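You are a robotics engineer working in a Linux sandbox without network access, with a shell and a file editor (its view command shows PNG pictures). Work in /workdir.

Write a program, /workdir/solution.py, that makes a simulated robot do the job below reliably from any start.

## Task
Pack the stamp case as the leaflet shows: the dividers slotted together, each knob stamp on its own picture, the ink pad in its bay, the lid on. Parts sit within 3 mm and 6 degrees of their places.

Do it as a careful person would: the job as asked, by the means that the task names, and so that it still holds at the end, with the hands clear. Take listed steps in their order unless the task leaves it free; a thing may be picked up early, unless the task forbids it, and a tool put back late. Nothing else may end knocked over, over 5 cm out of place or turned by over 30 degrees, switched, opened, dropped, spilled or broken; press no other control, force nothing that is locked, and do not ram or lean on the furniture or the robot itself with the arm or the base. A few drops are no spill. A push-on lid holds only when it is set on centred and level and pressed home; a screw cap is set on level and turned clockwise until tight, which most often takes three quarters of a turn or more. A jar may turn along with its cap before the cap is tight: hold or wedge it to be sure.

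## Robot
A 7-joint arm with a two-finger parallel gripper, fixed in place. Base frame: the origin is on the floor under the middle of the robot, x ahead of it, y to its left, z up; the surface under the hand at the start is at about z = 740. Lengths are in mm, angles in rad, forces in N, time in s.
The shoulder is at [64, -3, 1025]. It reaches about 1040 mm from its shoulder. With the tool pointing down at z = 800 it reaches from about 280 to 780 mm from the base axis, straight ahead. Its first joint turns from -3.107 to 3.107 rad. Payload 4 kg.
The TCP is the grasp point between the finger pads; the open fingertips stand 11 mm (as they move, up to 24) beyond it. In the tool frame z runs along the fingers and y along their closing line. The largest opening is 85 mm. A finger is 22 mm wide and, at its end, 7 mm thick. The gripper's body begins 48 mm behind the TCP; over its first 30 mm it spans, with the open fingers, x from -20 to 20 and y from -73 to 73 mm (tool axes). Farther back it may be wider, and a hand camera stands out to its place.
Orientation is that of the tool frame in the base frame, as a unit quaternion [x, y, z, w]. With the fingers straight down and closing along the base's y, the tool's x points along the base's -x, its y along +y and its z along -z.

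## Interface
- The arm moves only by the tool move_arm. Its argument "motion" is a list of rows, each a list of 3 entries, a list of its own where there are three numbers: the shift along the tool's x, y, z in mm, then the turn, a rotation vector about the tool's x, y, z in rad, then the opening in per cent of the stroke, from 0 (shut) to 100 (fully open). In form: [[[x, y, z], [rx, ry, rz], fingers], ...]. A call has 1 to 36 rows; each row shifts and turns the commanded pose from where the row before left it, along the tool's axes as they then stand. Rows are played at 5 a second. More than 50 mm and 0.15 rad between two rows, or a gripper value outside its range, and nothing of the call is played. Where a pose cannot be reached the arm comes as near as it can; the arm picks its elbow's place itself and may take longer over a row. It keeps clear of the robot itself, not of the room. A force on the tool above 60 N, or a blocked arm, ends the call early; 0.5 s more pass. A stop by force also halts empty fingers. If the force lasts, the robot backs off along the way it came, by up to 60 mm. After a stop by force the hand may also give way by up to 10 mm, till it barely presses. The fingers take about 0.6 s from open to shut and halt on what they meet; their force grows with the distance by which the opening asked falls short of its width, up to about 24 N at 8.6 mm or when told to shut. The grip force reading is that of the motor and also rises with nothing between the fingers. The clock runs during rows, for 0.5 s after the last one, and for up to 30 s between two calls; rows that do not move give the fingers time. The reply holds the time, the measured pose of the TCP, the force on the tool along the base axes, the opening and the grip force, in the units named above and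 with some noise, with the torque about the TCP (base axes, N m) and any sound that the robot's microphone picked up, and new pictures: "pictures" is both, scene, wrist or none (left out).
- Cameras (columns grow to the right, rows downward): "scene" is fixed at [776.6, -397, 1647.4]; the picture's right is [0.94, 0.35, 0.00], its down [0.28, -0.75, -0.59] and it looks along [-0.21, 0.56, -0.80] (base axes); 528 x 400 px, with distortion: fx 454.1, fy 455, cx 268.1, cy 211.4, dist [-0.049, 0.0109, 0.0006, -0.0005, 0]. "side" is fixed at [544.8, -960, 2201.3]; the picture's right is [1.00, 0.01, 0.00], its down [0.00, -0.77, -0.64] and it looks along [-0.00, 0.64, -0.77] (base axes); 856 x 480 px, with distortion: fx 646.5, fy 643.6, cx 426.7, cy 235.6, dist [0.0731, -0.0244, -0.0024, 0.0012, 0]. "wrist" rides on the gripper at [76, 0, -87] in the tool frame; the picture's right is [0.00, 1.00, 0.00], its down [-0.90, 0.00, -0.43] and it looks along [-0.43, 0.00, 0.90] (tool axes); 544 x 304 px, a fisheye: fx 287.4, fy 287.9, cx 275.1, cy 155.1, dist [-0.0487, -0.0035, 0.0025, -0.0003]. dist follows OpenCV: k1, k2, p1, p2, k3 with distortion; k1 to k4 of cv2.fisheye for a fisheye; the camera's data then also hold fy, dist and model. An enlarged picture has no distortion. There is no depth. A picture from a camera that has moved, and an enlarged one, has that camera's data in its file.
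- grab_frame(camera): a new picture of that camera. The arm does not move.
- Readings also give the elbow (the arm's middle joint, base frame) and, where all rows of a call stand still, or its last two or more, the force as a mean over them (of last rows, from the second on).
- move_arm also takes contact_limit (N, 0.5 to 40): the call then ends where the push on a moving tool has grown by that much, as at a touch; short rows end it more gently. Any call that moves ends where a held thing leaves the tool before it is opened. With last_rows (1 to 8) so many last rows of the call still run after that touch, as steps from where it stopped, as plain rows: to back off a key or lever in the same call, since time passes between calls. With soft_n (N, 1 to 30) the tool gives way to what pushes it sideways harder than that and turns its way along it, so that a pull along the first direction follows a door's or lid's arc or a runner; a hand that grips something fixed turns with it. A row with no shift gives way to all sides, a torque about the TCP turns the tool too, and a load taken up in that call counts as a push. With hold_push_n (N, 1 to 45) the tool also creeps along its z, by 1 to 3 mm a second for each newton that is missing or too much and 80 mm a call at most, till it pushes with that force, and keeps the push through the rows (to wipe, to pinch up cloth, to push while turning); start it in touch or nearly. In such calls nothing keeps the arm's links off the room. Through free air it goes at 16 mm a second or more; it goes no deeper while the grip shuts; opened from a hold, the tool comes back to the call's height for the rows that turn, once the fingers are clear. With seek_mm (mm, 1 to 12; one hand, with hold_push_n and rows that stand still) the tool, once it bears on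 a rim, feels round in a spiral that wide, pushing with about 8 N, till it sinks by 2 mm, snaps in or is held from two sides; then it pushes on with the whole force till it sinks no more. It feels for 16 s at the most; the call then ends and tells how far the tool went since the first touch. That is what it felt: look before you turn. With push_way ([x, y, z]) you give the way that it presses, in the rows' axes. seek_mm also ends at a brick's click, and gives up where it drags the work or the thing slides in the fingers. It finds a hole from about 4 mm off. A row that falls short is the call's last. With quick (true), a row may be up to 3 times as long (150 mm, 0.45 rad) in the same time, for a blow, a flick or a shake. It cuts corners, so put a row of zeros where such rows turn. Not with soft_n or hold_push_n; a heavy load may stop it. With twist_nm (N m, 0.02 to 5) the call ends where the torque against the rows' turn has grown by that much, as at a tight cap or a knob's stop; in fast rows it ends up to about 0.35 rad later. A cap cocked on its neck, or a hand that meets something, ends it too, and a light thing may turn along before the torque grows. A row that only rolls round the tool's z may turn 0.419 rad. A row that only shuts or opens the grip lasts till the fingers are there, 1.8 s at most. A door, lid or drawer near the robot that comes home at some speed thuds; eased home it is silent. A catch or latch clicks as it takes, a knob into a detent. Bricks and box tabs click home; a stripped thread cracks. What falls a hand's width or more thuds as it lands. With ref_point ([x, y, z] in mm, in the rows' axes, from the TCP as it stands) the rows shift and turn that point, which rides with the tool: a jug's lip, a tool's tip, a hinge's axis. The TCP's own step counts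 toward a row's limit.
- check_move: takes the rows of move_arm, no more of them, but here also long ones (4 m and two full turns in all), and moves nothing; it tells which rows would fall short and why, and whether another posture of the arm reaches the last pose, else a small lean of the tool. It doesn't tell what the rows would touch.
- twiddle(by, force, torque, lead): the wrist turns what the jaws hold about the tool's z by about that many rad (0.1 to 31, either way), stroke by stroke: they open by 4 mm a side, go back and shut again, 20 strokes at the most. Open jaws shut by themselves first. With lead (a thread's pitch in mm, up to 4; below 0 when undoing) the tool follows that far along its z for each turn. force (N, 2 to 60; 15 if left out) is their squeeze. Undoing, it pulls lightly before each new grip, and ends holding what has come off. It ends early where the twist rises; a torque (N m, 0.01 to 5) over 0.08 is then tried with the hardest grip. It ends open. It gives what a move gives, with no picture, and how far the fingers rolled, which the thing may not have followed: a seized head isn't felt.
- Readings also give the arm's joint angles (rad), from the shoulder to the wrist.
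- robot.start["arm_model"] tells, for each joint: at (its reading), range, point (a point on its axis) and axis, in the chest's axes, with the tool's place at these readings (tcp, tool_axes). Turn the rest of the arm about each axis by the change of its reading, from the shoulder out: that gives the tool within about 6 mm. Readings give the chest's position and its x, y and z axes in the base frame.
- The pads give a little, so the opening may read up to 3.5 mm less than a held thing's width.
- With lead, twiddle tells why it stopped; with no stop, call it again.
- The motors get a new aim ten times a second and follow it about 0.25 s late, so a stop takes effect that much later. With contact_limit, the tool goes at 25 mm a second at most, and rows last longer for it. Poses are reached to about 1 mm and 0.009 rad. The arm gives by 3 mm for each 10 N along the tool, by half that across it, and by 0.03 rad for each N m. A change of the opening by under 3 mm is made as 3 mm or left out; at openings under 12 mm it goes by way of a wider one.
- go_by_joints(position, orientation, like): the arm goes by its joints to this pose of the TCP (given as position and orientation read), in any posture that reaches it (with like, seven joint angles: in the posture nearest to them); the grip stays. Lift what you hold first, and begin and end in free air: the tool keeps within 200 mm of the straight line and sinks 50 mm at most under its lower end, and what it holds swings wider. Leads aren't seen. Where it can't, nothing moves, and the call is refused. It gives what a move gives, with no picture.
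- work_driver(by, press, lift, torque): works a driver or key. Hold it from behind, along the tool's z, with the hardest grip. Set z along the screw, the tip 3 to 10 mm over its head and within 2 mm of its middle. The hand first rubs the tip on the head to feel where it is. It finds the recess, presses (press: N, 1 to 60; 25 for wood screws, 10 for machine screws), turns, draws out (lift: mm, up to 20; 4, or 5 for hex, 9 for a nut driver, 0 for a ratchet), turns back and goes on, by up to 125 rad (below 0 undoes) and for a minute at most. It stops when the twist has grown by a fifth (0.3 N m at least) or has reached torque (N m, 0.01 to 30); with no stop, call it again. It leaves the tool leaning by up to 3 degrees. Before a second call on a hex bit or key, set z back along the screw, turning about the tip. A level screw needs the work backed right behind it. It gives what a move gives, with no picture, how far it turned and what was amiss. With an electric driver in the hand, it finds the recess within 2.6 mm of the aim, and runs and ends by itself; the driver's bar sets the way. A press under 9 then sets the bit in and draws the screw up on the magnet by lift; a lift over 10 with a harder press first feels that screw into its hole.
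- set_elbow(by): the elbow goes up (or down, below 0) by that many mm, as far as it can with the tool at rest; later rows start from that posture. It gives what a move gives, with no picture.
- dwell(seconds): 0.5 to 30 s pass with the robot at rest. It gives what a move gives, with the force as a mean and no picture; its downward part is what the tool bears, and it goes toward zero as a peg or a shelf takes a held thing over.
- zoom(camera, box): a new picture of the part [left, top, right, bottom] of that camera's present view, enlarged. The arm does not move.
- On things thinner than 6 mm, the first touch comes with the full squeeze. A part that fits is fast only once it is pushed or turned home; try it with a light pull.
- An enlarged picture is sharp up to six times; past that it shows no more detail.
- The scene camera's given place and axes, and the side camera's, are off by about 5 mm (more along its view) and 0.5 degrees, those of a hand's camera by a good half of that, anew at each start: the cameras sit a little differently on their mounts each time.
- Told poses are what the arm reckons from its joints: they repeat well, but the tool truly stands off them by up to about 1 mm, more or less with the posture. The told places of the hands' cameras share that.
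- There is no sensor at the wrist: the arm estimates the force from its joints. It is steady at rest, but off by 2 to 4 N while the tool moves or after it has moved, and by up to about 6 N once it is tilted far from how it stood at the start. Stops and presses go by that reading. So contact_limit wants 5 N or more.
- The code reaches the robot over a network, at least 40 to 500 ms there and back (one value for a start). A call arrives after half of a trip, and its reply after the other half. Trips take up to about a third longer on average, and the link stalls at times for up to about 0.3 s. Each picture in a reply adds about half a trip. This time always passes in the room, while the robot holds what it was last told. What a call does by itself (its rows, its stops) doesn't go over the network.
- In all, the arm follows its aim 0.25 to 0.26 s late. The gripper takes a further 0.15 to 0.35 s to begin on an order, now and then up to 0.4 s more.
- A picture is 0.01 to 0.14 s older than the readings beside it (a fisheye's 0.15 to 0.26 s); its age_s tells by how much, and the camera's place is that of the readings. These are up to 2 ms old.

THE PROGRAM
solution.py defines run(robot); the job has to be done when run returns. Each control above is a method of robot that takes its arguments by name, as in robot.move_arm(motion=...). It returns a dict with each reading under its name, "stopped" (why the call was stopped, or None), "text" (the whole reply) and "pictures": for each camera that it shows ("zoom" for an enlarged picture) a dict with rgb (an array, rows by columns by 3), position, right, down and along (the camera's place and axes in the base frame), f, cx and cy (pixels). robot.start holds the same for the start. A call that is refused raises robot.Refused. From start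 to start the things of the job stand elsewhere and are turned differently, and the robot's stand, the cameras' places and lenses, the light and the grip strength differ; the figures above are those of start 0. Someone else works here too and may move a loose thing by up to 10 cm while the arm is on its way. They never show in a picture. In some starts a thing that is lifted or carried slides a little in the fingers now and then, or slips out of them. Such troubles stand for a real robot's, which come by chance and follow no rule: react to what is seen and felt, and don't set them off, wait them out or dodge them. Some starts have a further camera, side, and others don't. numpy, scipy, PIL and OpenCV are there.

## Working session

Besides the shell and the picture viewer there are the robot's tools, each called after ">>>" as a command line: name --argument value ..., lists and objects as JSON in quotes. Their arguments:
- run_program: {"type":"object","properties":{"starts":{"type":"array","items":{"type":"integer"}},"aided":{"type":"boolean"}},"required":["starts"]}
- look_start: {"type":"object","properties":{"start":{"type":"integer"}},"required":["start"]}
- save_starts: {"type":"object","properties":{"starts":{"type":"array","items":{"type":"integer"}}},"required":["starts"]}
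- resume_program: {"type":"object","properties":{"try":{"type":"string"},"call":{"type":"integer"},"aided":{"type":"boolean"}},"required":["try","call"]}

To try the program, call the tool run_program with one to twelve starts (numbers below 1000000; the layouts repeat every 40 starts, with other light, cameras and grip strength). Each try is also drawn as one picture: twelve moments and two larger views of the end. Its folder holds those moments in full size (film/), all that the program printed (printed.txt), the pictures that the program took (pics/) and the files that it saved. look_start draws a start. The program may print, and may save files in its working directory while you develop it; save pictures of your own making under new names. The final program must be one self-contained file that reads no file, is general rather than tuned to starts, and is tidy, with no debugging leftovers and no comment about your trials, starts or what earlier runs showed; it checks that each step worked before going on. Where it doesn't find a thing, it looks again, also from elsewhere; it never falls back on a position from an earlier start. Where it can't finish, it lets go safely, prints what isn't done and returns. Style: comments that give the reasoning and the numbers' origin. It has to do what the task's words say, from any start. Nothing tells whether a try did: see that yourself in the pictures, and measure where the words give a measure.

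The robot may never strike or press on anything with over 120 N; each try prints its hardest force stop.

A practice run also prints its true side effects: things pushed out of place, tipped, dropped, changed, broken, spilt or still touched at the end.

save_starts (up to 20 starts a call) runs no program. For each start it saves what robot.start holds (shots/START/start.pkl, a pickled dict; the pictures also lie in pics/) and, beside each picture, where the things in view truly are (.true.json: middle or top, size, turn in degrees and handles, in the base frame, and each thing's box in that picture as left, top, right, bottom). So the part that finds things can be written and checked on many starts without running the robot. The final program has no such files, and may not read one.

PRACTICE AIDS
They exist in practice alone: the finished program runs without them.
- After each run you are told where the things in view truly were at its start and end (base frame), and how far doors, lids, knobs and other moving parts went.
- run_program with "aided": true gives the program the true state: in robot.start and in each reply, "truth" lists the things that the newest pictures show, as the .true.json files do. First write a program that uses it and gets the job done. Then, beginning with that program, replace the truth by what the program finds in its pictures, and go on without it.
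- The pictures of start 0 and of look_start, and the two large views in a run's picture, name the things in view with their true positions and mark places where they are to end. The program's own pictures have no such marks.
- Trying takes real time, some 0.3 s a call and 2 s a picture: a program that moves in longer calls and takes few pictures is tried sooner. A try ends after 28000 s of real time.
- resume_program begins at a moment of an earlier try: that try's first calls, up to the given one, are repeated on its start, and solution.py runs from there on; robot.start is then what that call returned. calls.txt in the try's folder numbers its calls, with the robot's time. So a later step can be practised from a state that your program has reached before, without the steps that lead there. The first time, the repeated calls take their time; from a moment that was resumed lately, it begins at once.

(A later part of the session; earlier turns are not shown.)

```bash
cd /workdir && ls && wc -l src/* dev/*
```

```text
__pycache__
dev
pics
runs
shots
solution.py
src
start0
v
  200 src/1_parts.py
  484 src/2_vision.py
  171 src/3_arm.py
   61 src/4_job.py
   64 dev/base.py
    4 dev/build.sh
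   48 dev/cal0.py
    1 dev/cal6.npy
    1 dev/cal8.npy
   28 dev/hooks.py
   23 dev/load.py
   13 dev/mont.py
    6 dev/sub.py
 1104 total
```

```bash
cd /workdir && cat src/1_parts.py
```

```text
"""Packs the stamp case in the leaflet's order: long dividers, short dividers, the blue,
green and red stamps, the ink pad, the lid.

Everything is located with the hand camera, by fitting the parts' edges to enlarged pictures.
Each part is looked at before it is gripped, while it is held and after it is let go.

Lengths are in mm and angles in rad. A pose is a 4 x 4 matrix; a part's own frame has its
origin in the middle of its foot, x along its length and z up. The parts' sizes were
triangulated from hand-camera pictures; the robot's figures are from its description.
"""
import itertools

import cv2
import numpy as np
from scipy import ndimage
from scipy.optimize import least_squares
from scipy.spatial.transform import Rotation

UP = np.array([0.0, 0.0, 1.0])


# ---------------------------------------------------------------------------- poses

def frame(axes, origin):
    pose = np.eye(4)
    pose[:3, :3], pose[:3, 3] = axes, origin
    return pose


def shift(x=0.0, y=0.0, z=0.0):
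    return frame(np.eye(3), (x, y, z))


def turn(x=0.0, y=0.0, z=0.0):
    return frame(cv2.Rodrigues(np.array([x, y, z], float))[0], 0.0)


def nudge(six):
    """The pose made of a shift and a rotation vector."""
    return shift(*six[:3]) @ turn(*six[3:])


def inverse(pose):
    return frame(pose[:3, :3].T, -pose[:3, :3].T @ pose[:3, 3])


def between(a, b):
    """The shift and rotation vector that lead from a to b, along a's axes."""
    step = inverse(a) @ b
    return np.r_[step[:3, 3], Rotation.from_matrix(step[:3, :3]).as_rotvec()]


def carry(pose, points):
    return np.asarray(points, float) @ pose[:3, :3].T + pose[:3, 3]


def norm(v):
    return np.linalg.norm(v, axis=-1)


def unit(v):
    return v / (norm(v)[..., None] + 1e-12)


def wrap(angle):
    return (angle + np.pi) % (2 * np.pi) - np.pi


def swing(a, b):
    """The rotation vector of the shortest turn from direction a to direction b."""
    axis = np.cross(a, b)
    return unit(axis) * np.arctan2(norm(axis), np.dot(a, b))


def tilt_of(pose):
    return np.arccos(np.clip(pose[2, 2], -1, 1))


def yaw_of(pose):
    return np.arctan2(pose[1, 0], pose[0, 0])


def apart(a, b):
    return norm(a[:3, 3] - b[:3, 3])


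HALF_TURN = turn(z=np.pi)


# ---------------------------------------------------------------------------- the kit

class Shape:
    """What a camera sees of a part: points on its edges, and boxes that block the view.

    A row of `edges` is a point, the edge's direction there, and 1 if the edge is known to be
    brighter on its left (seen from above), else 0. A solid is (low corner, high corner).
    """

    def __init__(self, edges, solids=()):
        self.edges = np.vstack(edges)
        self.solids = list(solids)
        self.points = self.edges[:, :3]


def line(a, b, step=4.0, bright=0):
    a, b = np.array(a, float), np.array(b, float)
    count = max(2, int(norm(b - a) / step))
    points = a + (b - a) * ((np.arange(count) + 1) / (count + 1))[:, None]
    return np.c_[points, np.tile(np.r_[unit(b - a), bright], (count, 1))]


def rectangle(half_x, half_y, z, x=0.0, y=0.0, step=4.0, bright=0):
    corners = [(x + i * half_x, y + j * half_y, z)
               for i, j in ((-1, -1), (1, -1), (1, 1), (-1, 1), (-1, -1))]
    return np.vstack([line(a, b, step, bright) for a, b in zip(corners, corners[1:])])


def circle(radius, z, count=72, bright=0):
    angle = np.arange(count) * 2 * np.pi / count
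    c, s, one = np.cos(angle), np.sin(angle), np.ones(count)
    return np.c_[radius * c, radius * s, z * one, -s, c, 0 * one, bright * one]


def block(half_x, half_y, low, high, x=0.0, y=0.0):
    return np.array([[x - half_x, y - half_y, low], [x + half_x, y + half_y, high]])


# The case: x points to the pad's bay, y to the blue row. The lid goes over a lip and rests on
# a ledge. The picture card lies on the floor, under a grid of 4 x 3 cells.
CASE_HALF = (131.7, 81.75)
LIP_HALF = (125.4, 75.3)
CARD_Z, LEDGE_Z, RIM_Z = 5.0, 22.0, 31.0
GRID_X, PITCH = -26.95, 46.0
BAY_X, BAY_Z = 92.35, 21.0
CELLS = np.array([(GRID_X + PITCH * (column - 1.5), PITCH * (1 - row), CARD_Z)
                  for row in range(3) for column in range(4)])
CELL_NAMES = ("sun cloud raindrop lightning clover apple spruce blossom "
              "note diamond crown arrow").split()
CELL_CHANNEL = [2] * 4 + [1] * 4 + [0] * 4      # a blue, a green and a red row, as RGB indices
# Where the centre of area of each printed picture lies, from the middle of its cell.
INK_CENTRES = CELLS + np.array([
    (0.0, 0.3, 0), (0.0, -0.2, 0), (0.0, -1.4, 0), (0.0, 0.5, 0),
    (0.1, 0.8, 0), (0.2, -1.9, 0), (0.0, -0.4, 0), (-0.1, 0.3, 0),
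    (-0.8, -1.6, 0), (0.1, 0.1, 0), (0.0, -0.9, 0), (0.7, 0.3, 0)])
CASE = Shape(
    [rectangle(*LIP_HALF, RIM_Z), rectangle(*CASE_HALF, LEDGE_Z), rectangle(*CASE_HALF, 0),
     rectangle(90.65, 67.55, 29.5, x=GRID_X), rectangle(22.75, 70.5, RIM_Z, x=BAY_X)],
    [block(*CASE_HALF, 0, CARD_Z - 1), block(2.4, 75, 0, RIM_Z, x=67.2),
     block(3.3, 75, 0, RIM_Z, x=-122.1), block(5.1, 75, 0, RIM_Z, x=120.25)]
    + [solid for side in (-1, 1) for solid in (
        block(125.4, 2.4, 0, RIM_Z, y=side * 72.9), block(92, 2, 0, 29.5, GRID_X, side * 69.75),
        block(131, 4, 0, LEDGE_Z, y=side * 77.7), block(4, 81, 0, LEDGE_Z, x=side * 127.7))])

# The dividers. The long ones have three flared slots in the top edge.
LONG, SHORT, DIVIDER_HEIGHT, DIVIDER_THICK = 186.0, 140.0, 26.0, 2.5


def divider_top(length, z=DIVIDER_HEIGHT, y=0.0, step=2.0):
    """The outline of a divider's top edge, with the short cross edges sampled densely."""
    cuts = [x + side * 2.8 for x in (-PITCH, 0, PITCH) for side in (-1, 1) if length == LONG]
    ends, half = [-length / 2] + cuts + [length / 2], DIVIDER_THICK / 2
    edges = []
    for a, b in zip(ends[::2], ends[1::2]):
        edges += [line((a, y + s, z), (b, y + s, z), step) for s in (-half, half)]
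        edges += [line((x, y - half / 2, z), (x, y + half / 2, z), step / 8) for x in (a, b)]
    return np.vstack(edges)


DIVIDERS = {length: Shape([divider_top(length)]) for length in (LONG, SHORT)}
# They come standing 33 mm apart in a rack with two rails, 4 mm above its foot.
RACK_SLOTS = [(LONG, 33.0), (LONG, 66.0), (SHORT, 0.0), (SHORT, -33.0), (SHORT, -66.0)]
RACK_FLOOR = 4.0


def rack_shape(slots):
    top = RACK_FLOOR + DIVIDER_HEIGHT
    return Shape([divider_top(length, top, y, 4.0) for length, y in slots]
                 + [rectangle(6.25, 75, 12.0, x=x) for x in (-43.75, 43.75)],
                 [block(length / 2, DIVIDER_THICK / 2, RACK_FLOOR, top, y=y)
                  for length, y in slots])


# A stamp: a wooden foot, a neck, and a head with the picture on a white disc.
STAMP_HEIGHT, FOOT_RADIUS, HEAD_RADIUS, DISC_RADIUS = 51.0, 20.0, 12.2, 10.9
DISC = Shape([circle(DISC_RADIUS, STAMP_HEIGHT, bright=1)])

# The ink pad: a black box with a white label and five inks; x points to the red one.
PAD_HALF, PAD_HEIGHT, INK_PITCH = (68.5, 20.0), 22.0, 23.5
PAD = Shape([rectangle(62, 17, PAD_HEIGHT, step=2.0, bright=1)]
            + [rectangle(11.0, 13.6, PAD_HEIGHT, x=k * INK_PITCH) for k in range(-2, 3)])

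# The lid: a shallow box, open below, with a bar for a handle.
LID_HEIGHT, HANDLE_HALF, HANDLE_TOP = 40.0, (35.0, 6.9), 58.6
LID = Shape([rectangle(*CASE_HALF, LID_HEIGHT), rectangle(*CASE_HALF, 0),
             rectangle(*HANDLE_HALF, HANDLE_TOP), rectangle(*HANDLE_HALF, LID_HEIGHT)],
            [block(*CASE_HALF, 0, LID_HEIGHT), block(*HANDLE_HALF, LID_HEIGHT, HANDLE_TOP)])

TABLE_Z = 740.0
```

```bash
cd /workdir && cat src/2_vision.py
```

```text
# ---------------------------------------------------------------------------- pictures

def fingertip(opening):
    """How far the fingertips stand beyond the TCP: the fingers swing forward as they shut."""
    return 22.0 - 11.0 * (opening / 85.0) ** 2.5


def gripper_solids(opening):
    """Pads, finger backs, links and body as boxes in the tool frame."""
    tip, gap = fingertip(opening), opening / 2
    solids = [block(20, 40, -80, -48), block(40, 40, -150, -70)]
    for side in (-1, 1):
        solids += [block(12, 4, tip - 40, tip + 1, y=side * (gap + 3.7)),
                   block(8, 7, tip - 60, tip - 3, y=side * (gap + 7)),
                   block(18, 23, -60, tip - 42, y=side * (0.8 * gap + 25))]
    return solids


def hidden(points, eye, solids):
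    """Which points have one of the boxes between them and the eye (all in one frame)."""
    blocked = np.zeros(len(points), bool)
    way = eye - points + 1e-9
    for low, high in solids:
        # Boxes are shrunk a little, so that they don't hide their own edges.
        a, b = (low + 0.1 - points) / way, (high - 0.1 - points) / way
        enter, leave = np.minimum(a, b).max(1), np.maximum(a, b).min(1)
        blocked |= (enter < leave) & (leave > 0) & (enter < 1)
    return blocked


def camera_pose(picture):
    axes = np.column_stack([picture[key] for key in ("right", "down", "along")])
    return frame(Rotation.from_matrix(axes).as_matrix(), picture["position"])


class View:
    """An enlarged (so undistorted) picture, with the hand's place when it was taken."""

    def __init__(self, picture, mount, tool, opening):
        self.rgb = np.asarray(picture["rgb"], np.float32)
        self.size = np.array(self.rgb.shape[1::-1])
        self.f = picture["f"]
        self.centre = np.array([picture["cx"], picture["cy"]])
        self.told = camera_pose(picture)
        self.tool, self.opening = tool, opening
        self.remount(mount)

    def remount(self, mount):
        """Corrects the camera's told place by the error of its mount."""
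        self.pose = self.told @ mount
        self.eye = self.pose[:3, 3]

    def project(self, points):
        local = (points - self.eye) @ self.pose[:3, :3]
        return self.centre + self.f * local[..., :2] / np.maximum(local[..., 2:], 1.0)

    def rays(self, pixels):
        flat = (np.asarray(pixels, float) - self.centre) / self.f
        return unit(np.concatenate([flat, np.ones_like(flat[..., :1])], -1) @ self.pose[:3, :3].T)

    def on_level(self, pixels, z):
        rays = self.rays(pixels)
        return self.eye + rays * (z - self.eye[2]) / np.minimum(rays[..., 2:], -0.05)

    def sample(self, pixels):
        pixels = np.asarray(pixels, np.float32)
        return cv2.remap(self.rgb, pixels[..., 0], pixels[..., 1], cv2.INTER_LINEAR,
                         borderMode=cv2.BORDER_REPLICATE)

    def colours(self, points):
        return self.sample(self.project(points)[None])[0]

    def sees(self, points):
        """Which points are in the picture and not behind the gripper."""
        pixels, to_tool = self.project(points), inverse(self.tool)
        return (((pixels > 3) & (pixels < self.size - 4)).all(1)
                & ~hidden(carry(to_tool, points), carry(to_tool, self.eye),
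                          gripper_solids(self.opening)))

    def flat(self, pose, half, step):
        """The xy plane of a pose, seen square on: columns run along x and rows along y."""
        count = int(round(half / step))
        plane = (inverse(self.pose) @ pose @ shift(-count * step, -count * step))[:3, [0, 1, 3]]
        lens = np.array([[self.f, 0, self.centre[0]], [0, self.f, self.centre[1]], [0, 0, 1]])
        return cv2.warpPerspective(
            self.rgb, lens @ plane @ np.diag([step, step, 1.0]), (2 * count + 1,) * 2,
            flags=cv2.INTER_LINEAR | cv2.WARP_INVERSE_MAP)


# ---------------------------------------------------------------------------- edge fitting

EDGE_FLOOR = 0.025      # least change of colour per pixel, as a share of brightness: above grain


class EdgeScan:
    """How strongly the picture changes across each visible edge point of a shape."""

    def __init__(self, view, shape, pose, reach):
        seen = view.sees(carry(pose, shape.points))
        seen &= ~hidden(shape.points, carry(inverse(pose), view.eye), shape.solids)
        self.index = np.flatnonzero(seen)
        if not seen.any():
            return
        local, way, bright = np.split(shape.edges[seen], [3, 6], axis=1)
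        pixels = view.project(carry(pose, local))
        along = unit(view.project(carry(pose, local + 0.1 * way)) - pixels)
        left = along[:, ::-1] * [1, -1]
        # Pixels by which each point moves across its edge for each of the pose's six changes.
        self.slope = np.column_stack([
            ((view.project(carry(pose @ nudge(change), local)) - pixels) * left).sum(1) / 1e-4
            for change in np.eye(6) * 1e-4])
        self.scale = view.f / np.median(carry(inverse(view.pose) @ pose, local)[:, 2])
        count = int(2 * max(reach * self.scale, 2.0)) + 5
        self.offsets = np.arange(-count, count + 1) * 0.5
        across = pixels[:, None] + self.offsets[:, None] * left[:, None]
        colour = np.mean([view.sample(across + k * along[:, None]) for k in (-1.5, -.5, .5, 1.5)], 0)
        change = 2 * ndimage.gaussian_filter1d(colour, 1.4, axis=1, order=1, mode="nearest")
        self.change = norm(change) * ((bright == 0) | (change.sum(2) > 0))
        self.strength = self.change / (norm(colour) + 40)

    def nearest(self, reach):
        """For each point, the offset in pixels to the likeliest edge; NaN where there is none."""
        before, here, after = self.change[:, :-2], self.change[:, 1:-1], self.change[:, 2:]
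        strength, offsets = self.strength[:, 1:-1], self.offsets[1:-1]
        merit = ((here >= before) & (here > after) & (strength > EDGE_FLOOR)) * np.sqrt(strength)
        merit = merit * np.exp(-(offsets / max(reach * self.scale, 2.0)) ** 2)
        best = np.arange(len(merit)), merit.argmax(1)
        bend = np.minimum(before[best] - 2 * here[best] + after[best], -1e-6)
        summit = offsets[best[1]] + 0.25 * (before[best] - after[best]) / bend
        return np.where(merit[best] > 0, summit, np.nan)


def scan_edges(views, shape, pose, reach):
    scans = [EdgeScan(view, shape, pose, reach) for view in views]
    return [scan for scan in scans if len(scan.index)]


def slide_to_edges(views, shape, pose, reach):
    """Tries all shifts and turns in the shape's plane, up to `reach`; parallel edges a few mm
    apart would trap a fit that only went downhill."""
    steps = np.linspace(-reach, reach, 2 * int(min(reach / 0.5, 12)) + 1)
    lever = max(norm(shape.points[:, :2]).max(), 40.0)
    tries = np.array([(x, y, 0, 0, 0, a / lever)
                      for x in steps for y in steps for a in steps[::2] * 0.7], np.float32)
    merit = -1e-3 * norm(tries)
    for scan in scan_edges(views, shape, pose, 2 * reach):
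        worth = ndimage.gaussian_filter1d(np.minimum(scan.strength, 0.1), 0.6 * scan.scale, axis=1)
        for slope, row in zip(scan.slope, worth):
            merit += np.interp(tries @ slope, scan.offsets, row)
    return pose @ nudge(tries[merit.argmax()])


# How far a fit may stray from its first guess: x, y, z and the turns about them.
LEVEL = np.array([10, 10, 2, 0.002, 0.002, 0.1])
FREE = np.array([10, 10, 10, 0.2, 0.2, 0.2])


def fit(views, shape, guess, freedom=FREE, reach=1.5):
    """Moves a shape until its edges lie on those in the pictures.

    Returns the pose and the share of its visible edge points that have found an edge.
    """
    pose, share = guess, 0.0
    for narrowing in (1.0, 0.7, 0.5, 0.35, 0.35):
        scans = scan_edges(views, shape, pose, reach)
        if sum(len(scan.index) for scan in scans) < 0.15 * len(shape.points):
            return pose, 0.0
        slope = np.vstack([scan.slope for scan in scans])
        offset = np.concatenate([scan.nearest(reach * narrowing) for scan in scans])
        offset = np.nan_to_num(offset, nan=1e3)
        slack = np.concatenate([np.full(len(scan.index), max(0.6, 0.5 * reach * narrowing
                                                             * scan.scale)) for scan in scans])
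        step, strayed = np.zeros(6), between(guess, pose)
        for _ in range(6):
            # Points on one edge err together, so about ten of them count as one measurement.
            weight = 0.1 / slack ** 2 / (1 + ((offset - slope @ step) / slack) ** 2 / 2) ** 2
            step = np.linalg.solve((slope.T * weight) @ slope + np.diag(freedom ** -2.0),
                                   (slope.T * weight) @ offset - strayed / freedom ** 2)
        pose = pose @ nudge(step)
        share = np.mean(np.abs(offset - slope @ step) < 1.5 * slack)
    return pose, share


# ---------------------------------------------------------------------------- searching

def straight_directions(view, z):
    """The commonest directions of straight edges on a level, as yaws within a quarter turn."""
    grey = np.uint8(view.rgb.mean(2))
    lines = cv2.createLineSegmentDetector().detect(grey)[0]
    if lines is None:
        return []
    ends = view.on_level(lines.reshape(-1, 2, 2), z)
    way = (ends[:, 1] - ends[:, 0])[view.sees(ends.mean(1))]
    fourfold, weight = 4 * np.arctan2(way[:, 1], way[:, 0]), np.clip(norm(way) - 15, 0, 150)
    yaws = []
    while len(yaws) < 6 and weight.sum() > 40:
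        close = np.abs(wrap(fourfold[:, None] - fourfold)) < 0.1
        group = close[(close @ weight).argmax()]
        yaws.append(np.angle(np.sum((weight * np.exp(1j * fourfold))[group])) / 4)
        weight = weight * ~group
    return yaws


def search_outline(view, shape, foot_z, height):
    """Rough poses, the best first, at which the shape's edges at that height match the picture."""
    step = 1.5
    edges = shape.edges[np.abs(shape.points[:, 2] - height) < 2]
    corners = view.on_level(view.size * np.array([(0, 0), (1, 0), (0, .7), (1, .7)]), foot_z)
    middle = view.on_level(view.size * [0.5, 0.4], foot_z + height)
    count = int(min(norm(corners - middle).max(), 480) / step)
    cells = np.round(edges[:, :2] / step).astype(int)
    span = np.abs(cells).max(0)
    stencils = np.zeros((2, 2 * span[1] + 1, 2 * span[0] + 1), np.float32)
    np.add.at(stencils, (np.int_(np.abs(edges[:, 3]) > 0.5), *(cells + span).T[::-1]), 1)
    found = []
    for yaw in straight_directions(view, foot_z + height):
        plane = shift(*middle) @ turn(z=yaw)
        image = np.log(cv2.GaussianBlur(view.flat(plane, count * step, step), (0, 0), 0.7) + 20)
        dx, dy = (norm(cv2.Sobel(image, -1, *order)) / 8 for order in ((1, 0), (0, 1)))
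        maps = [cv2.blur(cv2.dilate(np.clip((a - 2 * b) / 0.08, 0, 1), np.ones((3, 3))), (3, 3))
                for a, b in ((dx, dy), (dy, dx))]
        for quarter in range(4):
            merit = sum(cv2.filter2D(maps[(k + quarter) % 2], -1,
                                     np.rot90(stencils[k], -quarter).copy(),
                                     borderType=cv2.BORDER_CONSTANT) for k in (0, 1))
            _, best, _, spot = cv2.minMaxLoc(merit)
            found.append((best / len(edges), plane @ shift(*(np.array(spot) - count) * step, -height)
                          @ turn(z=quarter * np.pi / 2)))
    return sorted(found, key=lambda item: -item[0])


def search(views, shape, foot_z, height, check=None):
    """The best match of a shape in any of the pictures, or None.

    `check(view, pose)` may turn a match down (None) or put it the right way round.
    """
    rough = sorted(((merit, view, pose) for view in views
                    for merit, pose in search_outline(view, shape, foot_z, height)[:4]),
                   key=lambda item: -item[0])
    best, best_merit = None, 0.3
    for merit, view, pose in rough[:12]:
        pose, share = fit([view], shape, slide_to_edges([view], shape, pose, 3), LEVEL, reach=2.5)
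        if merit * share > best_merit:
            pose = check(view, pose) if check else pose
            if pose is not None:
                best, best_merit = pose, merit * share
    return best


def purity(colours):
    """For red, green and blue: the log of that channel over the stronger of the other two."""
    logs = np.log(colours + 6.0)
    return logs - np.maximum(np.roll(logs, 1, -1), np.roll(logs, 2, -1))


def check_pad(view, pose):
    """The pad has blue ink at one end, green beside it and red at the other end."""
    for way_round in (pose, pose @ HALF_TURN):
        inks = carry(way_round, [(k * INK_PITCH, 0, PAD_HEIGHT) for k in (2, -1, -2)])
        if np.diag(purity(view.colours(inks))).min() > 0.1:
            return way_round
    return None


def check_lid(view, pose):
    """The lid is plain reddish wood, darker than its handle; the case has the same outline."""
    spots = carry(pose, [(0, 0, HANDLE_TOP)] + [(x, y, LID_HEIGHT) for x in range(-100, 101, 25)
                                               for y in (-55, -30, 30, 55)])
    seen, colours = view.sees(spots), view.colours(spots)
    if not seen[0] or seen.sum() < 10:
        return None
    top = colours[seen][1:]
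    darker = np.median(top[:, 1]) < 0.9 * colours[0, 1]
    return pose if darker and np.percentile(purity(top)[:, 0], 20) > 0.1 else None


def check_case(view, pose):
    """The card in the case is paler, in blue above all, than the wood of the bay."""
    card = carry(pose, CELLS + [14, 14, 0])
    bay = carry(pose, [(BAY_X, y, BAY_Z) for y in range(-50, 51, 10)])
    blue = [np.median(c[:, 2] / (c[:, 0] + 1)) for c in map(view.colours, (card, bay))]
    return pose if blue[0] > 1.12 * blue[1] else None


# ---------------------------------------------------------------------------- the card

INK_STEP, INK_HALF = 0.15, 15.0     # a printed picture is under 28 mm wide


def card_ink(view, case, cell):
    """Where a cell of the card is printed (a mask), or None if it isn't all in sight."""
    around = CELLS[cell] + circle(13, 0, 12)[:, :3]
    if (not view.sees(carry(case, around)).all()
            or hidden(around, carry(inverse(case), view.eye), CASE.solids).any()):
        return None
    image = cv2.GaussianBlur(view.flat(case @ shift(*CELLS[cell]), INK_HALF, INK_STEP), (0, 0), 1)
    image = image / np.percentile(image, 70, axis=(0, 1))
    channel = CELL_CHANNEL[cell]
    tint = image[..., channel] - np.delete(image, channel, 2).max(2)
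    count, labels, stats, centres = cv2.connectedComponentsWithStats(
        np.uint8(tint > 0.5 * np.percentile(tint, 93)))
    border = np.r_[0, labels[[0, -1]].ravel(), labels[:, [0, -1]].ravel()]
    mask = ~np.isin(labels, border)
    return mask if 0.06 < mask.mean() < 0.5 and tint[mask].mean() > 0.06 else None


def calibrate(views, cases):
    """The error of the camera's mount and the case's pose, from the card seen from many sides.

    `cases` holds the case's rough pose in each view. Also returns the mean misfit in mm.
    """
    sightings = []
    for view, case in zip(views, cases):
        for cell in range(len(CELLS)):
            mask = card_ink(view, case, cell)
            if mask is not None:
                row, column = np.array(ndimage.center_of_mass(mask)) * INK_STEP - INK_HALF
                pixel = view.project(carry(case, CELLS[cell] + [column, row, 0]))
                sightings.append((view, cell, pixel))

    def misfit(x):
        for view in views:
            view.remount(nudge(x[:6]))
        centres = carry(cases[0] @ nudge(x[6:]), INK_CENTRES)
        errors = [(view.project(centres[cell]) - pixel) * norm(centres[cell] - view.eye) / view.f
                  for view, cell, pixel in sightings]
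        # The mount is off by some 3 mm and 0.005 rad; a sighting by some 0.3 mm.
        return np.concatenate(errors + [0.3 * x[:3] / 3, 0.3 * x[3:6] / 0.005])

    x = least_squares(misfit, np.zeros(12), loss="soft_l1", f_scale=0.3, x_scale="jac").x
    errors = norm(misfit(x)[:-6].reshape(-1, 2))
    DEV['cal'] = (sightings, misfit(x)[:-6].reshape(-1, 2))  #DEV
    return nudge(x[:6]), cases[0] @ nudge(x[6:]), errors.mean() if len(errors) > 30 else np.inf


def outline(coverage, scale, spacing):
    """Edge points round a printed picture, about its middle, with the paper on their left."""
    edges = []
    rise = np.dstack([cv2.Sobel(coverage, -1, *order, ksize=5) for order in ((1, 0), (0, 1))]) / 128
    for contour in cv2.findContours(np.uint8(coverage > 0.5), cv2.RETR_LIST,
                                    cv2.CHAIN_APPROX_NONE)[0]:
        for column, row in contour[::int(spacing / INK_STEP), 0]:
            inward = rise[row, column]
            back = (coverage[row, column] - 0.5) * inward / max(inward @ inward, 0.01)
            x, y = (np.array([column, row]) - back) * INK_STEP - INK_HALF
            edges.append([scale * x, scale * y, 0, *unit(np.array([-inward[1], inward[0]])), 0, 1])
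    return np.array(edges)


def moved(edges, offset):
    return edges + np.r_[offset, 0, 0, 0, 0]


class Card:
    """The twelve pictures as read from the case's floor, to be matched with the stamps' tops."""

    STAMP_SCALE = 0.7       # a stamp's picture over the card's

    def __init__(self, views, case):
        self.outlines, self.stamps, self.spectra = [], [], []
        for cell in range(len(CELLS)):
            masks = [m for m in (card_ink(view, case, cell) for view in views) if m is not None]
            if not masks:
                raise Failure(f"the card's {CELL_NAMES[cell]} wasn't seen")
            coverage = cv2.GaussianBlur(np.float32(np.mean(masks, 0)), (0, 0), 1.5)
            self.outlines.append(moved(outline(coverage, 1.0, 3.0), CELLS[cell]))
            self.stamps.append(Shape([DISC.edges, moved(outline(coverage, self.STAMP_SCALE, 0.75),
                                                        STAMP_HEIGHT * UP)]))
            self.spectra.append(self.spectrum(coverage))
        paper = np.vstack([view.colours(carry(case, CELLS[4:7] + [PITCH / 2, 0, 0]))
                           for view in views])
        self.white = np.median(paper / paper.mean(1, keepdims=True), 0)

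    @staticmethod
    def spectrum(ink):
        """Rings of the picture, transformed so that one product compares all turns at once."""
        middle = INK_HALF / INK_STEP
        rings = cv2.warpPolar(cv2.GaussianBlur(ink, (0, 0), 1.5), (45, 360), (middle, middle),
                              0.93 * middle, cv2.INTER_LINEAR)
        area = np.arange(45) + 0.5
        rings = (rings - np.average(rings.mean(0), weights=area)) * np.sqrt(area)
        return np.fft.rfft(rings / (np.linalg.norm(rings) + 1e-9), axis=0)

    def match(self, view, stamp):
        """The correlation, cell and turn of the picture that is most like the stamp's."""
        scale = self.STAMP_SCALE
        image = view.flat(stamp @ shift(z=STAMP_HEIGHT), INK_HALF * scale, INK_STEP * scale)
        spectrum = self.spectrum(-image.min(2))
        likeness = np.array([np.fft.irfft((spectrum * own.conj()).sum(1)) for own in self.spectra])
        cell, degrees = np.unravel_index(likeness.argmax(), likeness.shape)
        return likeness.max(), cell, np.radians(degrees)


# ---------------------------------------------------------------------------- the stamps

def spot_stamps(views, white):
    """Standing stamps in distant pictures: (middle of the top, colour channel) for each."""
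    z, half = TABLE_Z + STAMP_HEIGHT + 5, 420
    ring = circle(DISC_RADIUS, 0, 24)[:, :2]
    sightings = []
    for view in views:
        plane = shift(*view.on_level(view.size / 2, z))
        image = view.flat(plane, half, 1.0) / np.float32(white)
        pale = np.log(cv2.GaussianBlur(image.min(2), (0, 0), 0.8) + 20)
        dx, dy = cv2.Sobel(pale, -1, 1, 0) / 8, cv2.Sobel(pale, -1, 0, 1) / 8
        merit = np.zeros_like(pale)
        for x, y in ring:       # a white disc gets darker outward all round its rim
            fall = np.clip(-(dx * x + dy * y) / DISC_RADIUS / 0.08, -1, 1)
            merit += np.roll(fall, (-round(y), -round(x)), (0, 1)) / len(ring)
        for row, column in np.argwhere((merit > 0.6) & (merit == ndimage.maximum_filter(merit, 15))):
            top = carry(plane, [column - half, row - half, 0])
            knob = top + np.vstack([circle(r, depth, 16)[:, :3] for r, depth in
                                    ((2, 0), (5, 0), (11.6, 0), (12, -6), (6, -25))])
            votes = (purity(view.colours(knob) / white) > [0.45, 0.15, 0.2]).sum(0)
            if view.sees(top[None])[0]:
                sightings.append((top, votes))
    stamps = []
    while sightings:
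        # Only what truly is at a stamp's height falls on the same spot from two places.
        same = [norm(top - sightings[0][0]) < 9 for top, _ in sightings]
        tops, votes = zip(*itertools.compress(sightings, same))
        if len(tops) > 1 and np.max(votes) > 8:
            stamps.append((np.mean(tops, 0), int(np.sum(votes, 0).argmax())))
        sightings = [item for item, taken in zip(sightings, same) if not taken]
    return stamps


def find_discs(view):
    """Stamp poses for the white ellipses in a close picture; each could lean either of two ways."""
    pale = cv2.GaussianBlur(view.rgb.min(2), (0, 0), 1.0)
    found = []
    for level in np.percentile(pale, 99.7) * np.array([0.6, 0.45, 0.75, 0.3, 0.9]):
        for contour in cv2.findContours(np.uint8(pale > level), cv2.RETR_LIST,
                                        cv2.CHAIN_APPROX_NONE)[0]:
            if len(contour) < 60:
                continue
            rays = view.rays(contour[:, 0])
            facing = shift(*view.eye) @ turn(*swing(UP, -unit(rays.mean(0))))
            local = rays @ facing[:3, :3]
            flat = np.float32(-1000 * local[:, :2] / local[:, 2:])
            middle, (narrow, wide), degrees = cv2.fitEllipse(flat)
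            axes = turn(z=np.radians(degrees))
            radii = norm((flat - middle) @ axes[:2, :2] / [narrow / 2 + 1e-6, wide / 2 + 1e-6])
            if radii.std() > 0.025 or narrow < 0.3 * wide:
                continue
            top = facing @ shift(*np.array([*middle, -1000]) * 2 * DISC_RADIUS / wide) @ axes
            if all(norm(unit(top[:3, 3] - view.eye) - way) > 0.01 for way, _ in found):
                found += [(unit(top[:3, 3] - view.eye),
                           top @ turn(y=side * np.arccos(narrow / wide)) @ shift(z=-STAMP_HEIGHT))
                          for side in (-1, 1)]
    return [pose for _, pose in found]


def top_of(stamp):
    return carry(stamp, STAMP_HEIGHT * UP)


def fit_top(views, shape, stamp, freedom=FREE, reach=0.6):
    """Fits a stamp by its disc. It is turned about the disc, so that a tilt doesn't shift it."""
    lowered = Shape([moved(shape.edges, -STAMP_HEIGHT * UP)])
    top, share = fit(views, lowered, stamp @ shift(z=STAMP_HEIGHT), freedom, reach)
    return top @ shift(z=-STAMP_HEIGHT), share


def read_stamps(view, card):
    """The stamps whose pictures can be read in a close picture, as {cell: pose}."""
    found = {}
    for pose in find_discs(view):
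        pose, _ = fit_top([view], DISC, pose)
        likeness, cell, angle = card.match(view, pose)
        if likeness < 0.75:
            continue
        pose, share = fit_top([view], card.stamps[cell], pose @ turn(z=angle))
        # Of the two ways that an ellipse may lean, the right one has the knob's colour under it.
        knob = np.vstack([circle(r, z, 12)[:, :3] for r, z in ((10, 40), (5, 32), (5, 22))])
        coloured = np.mean(purity(view.colours(carry(pose, knob)) / card.white)
                           [:, CELL_CHANNEL[cell]] > (0.45, 0.15, 0.2)[CELL_CHANNEL[cell]])
        merit = likeness + share + coloured
        log('   disc', CELL_NAMES[cell], np.round([likeness, share, coloured], 2), show(pose))  #DEV
        if share > 0.6 and merit > found.get(cell, (0, None))[0]:
            found[cell] = merit, pose
    return {cell: pose for cell, (_, pose) in found.items()}
```

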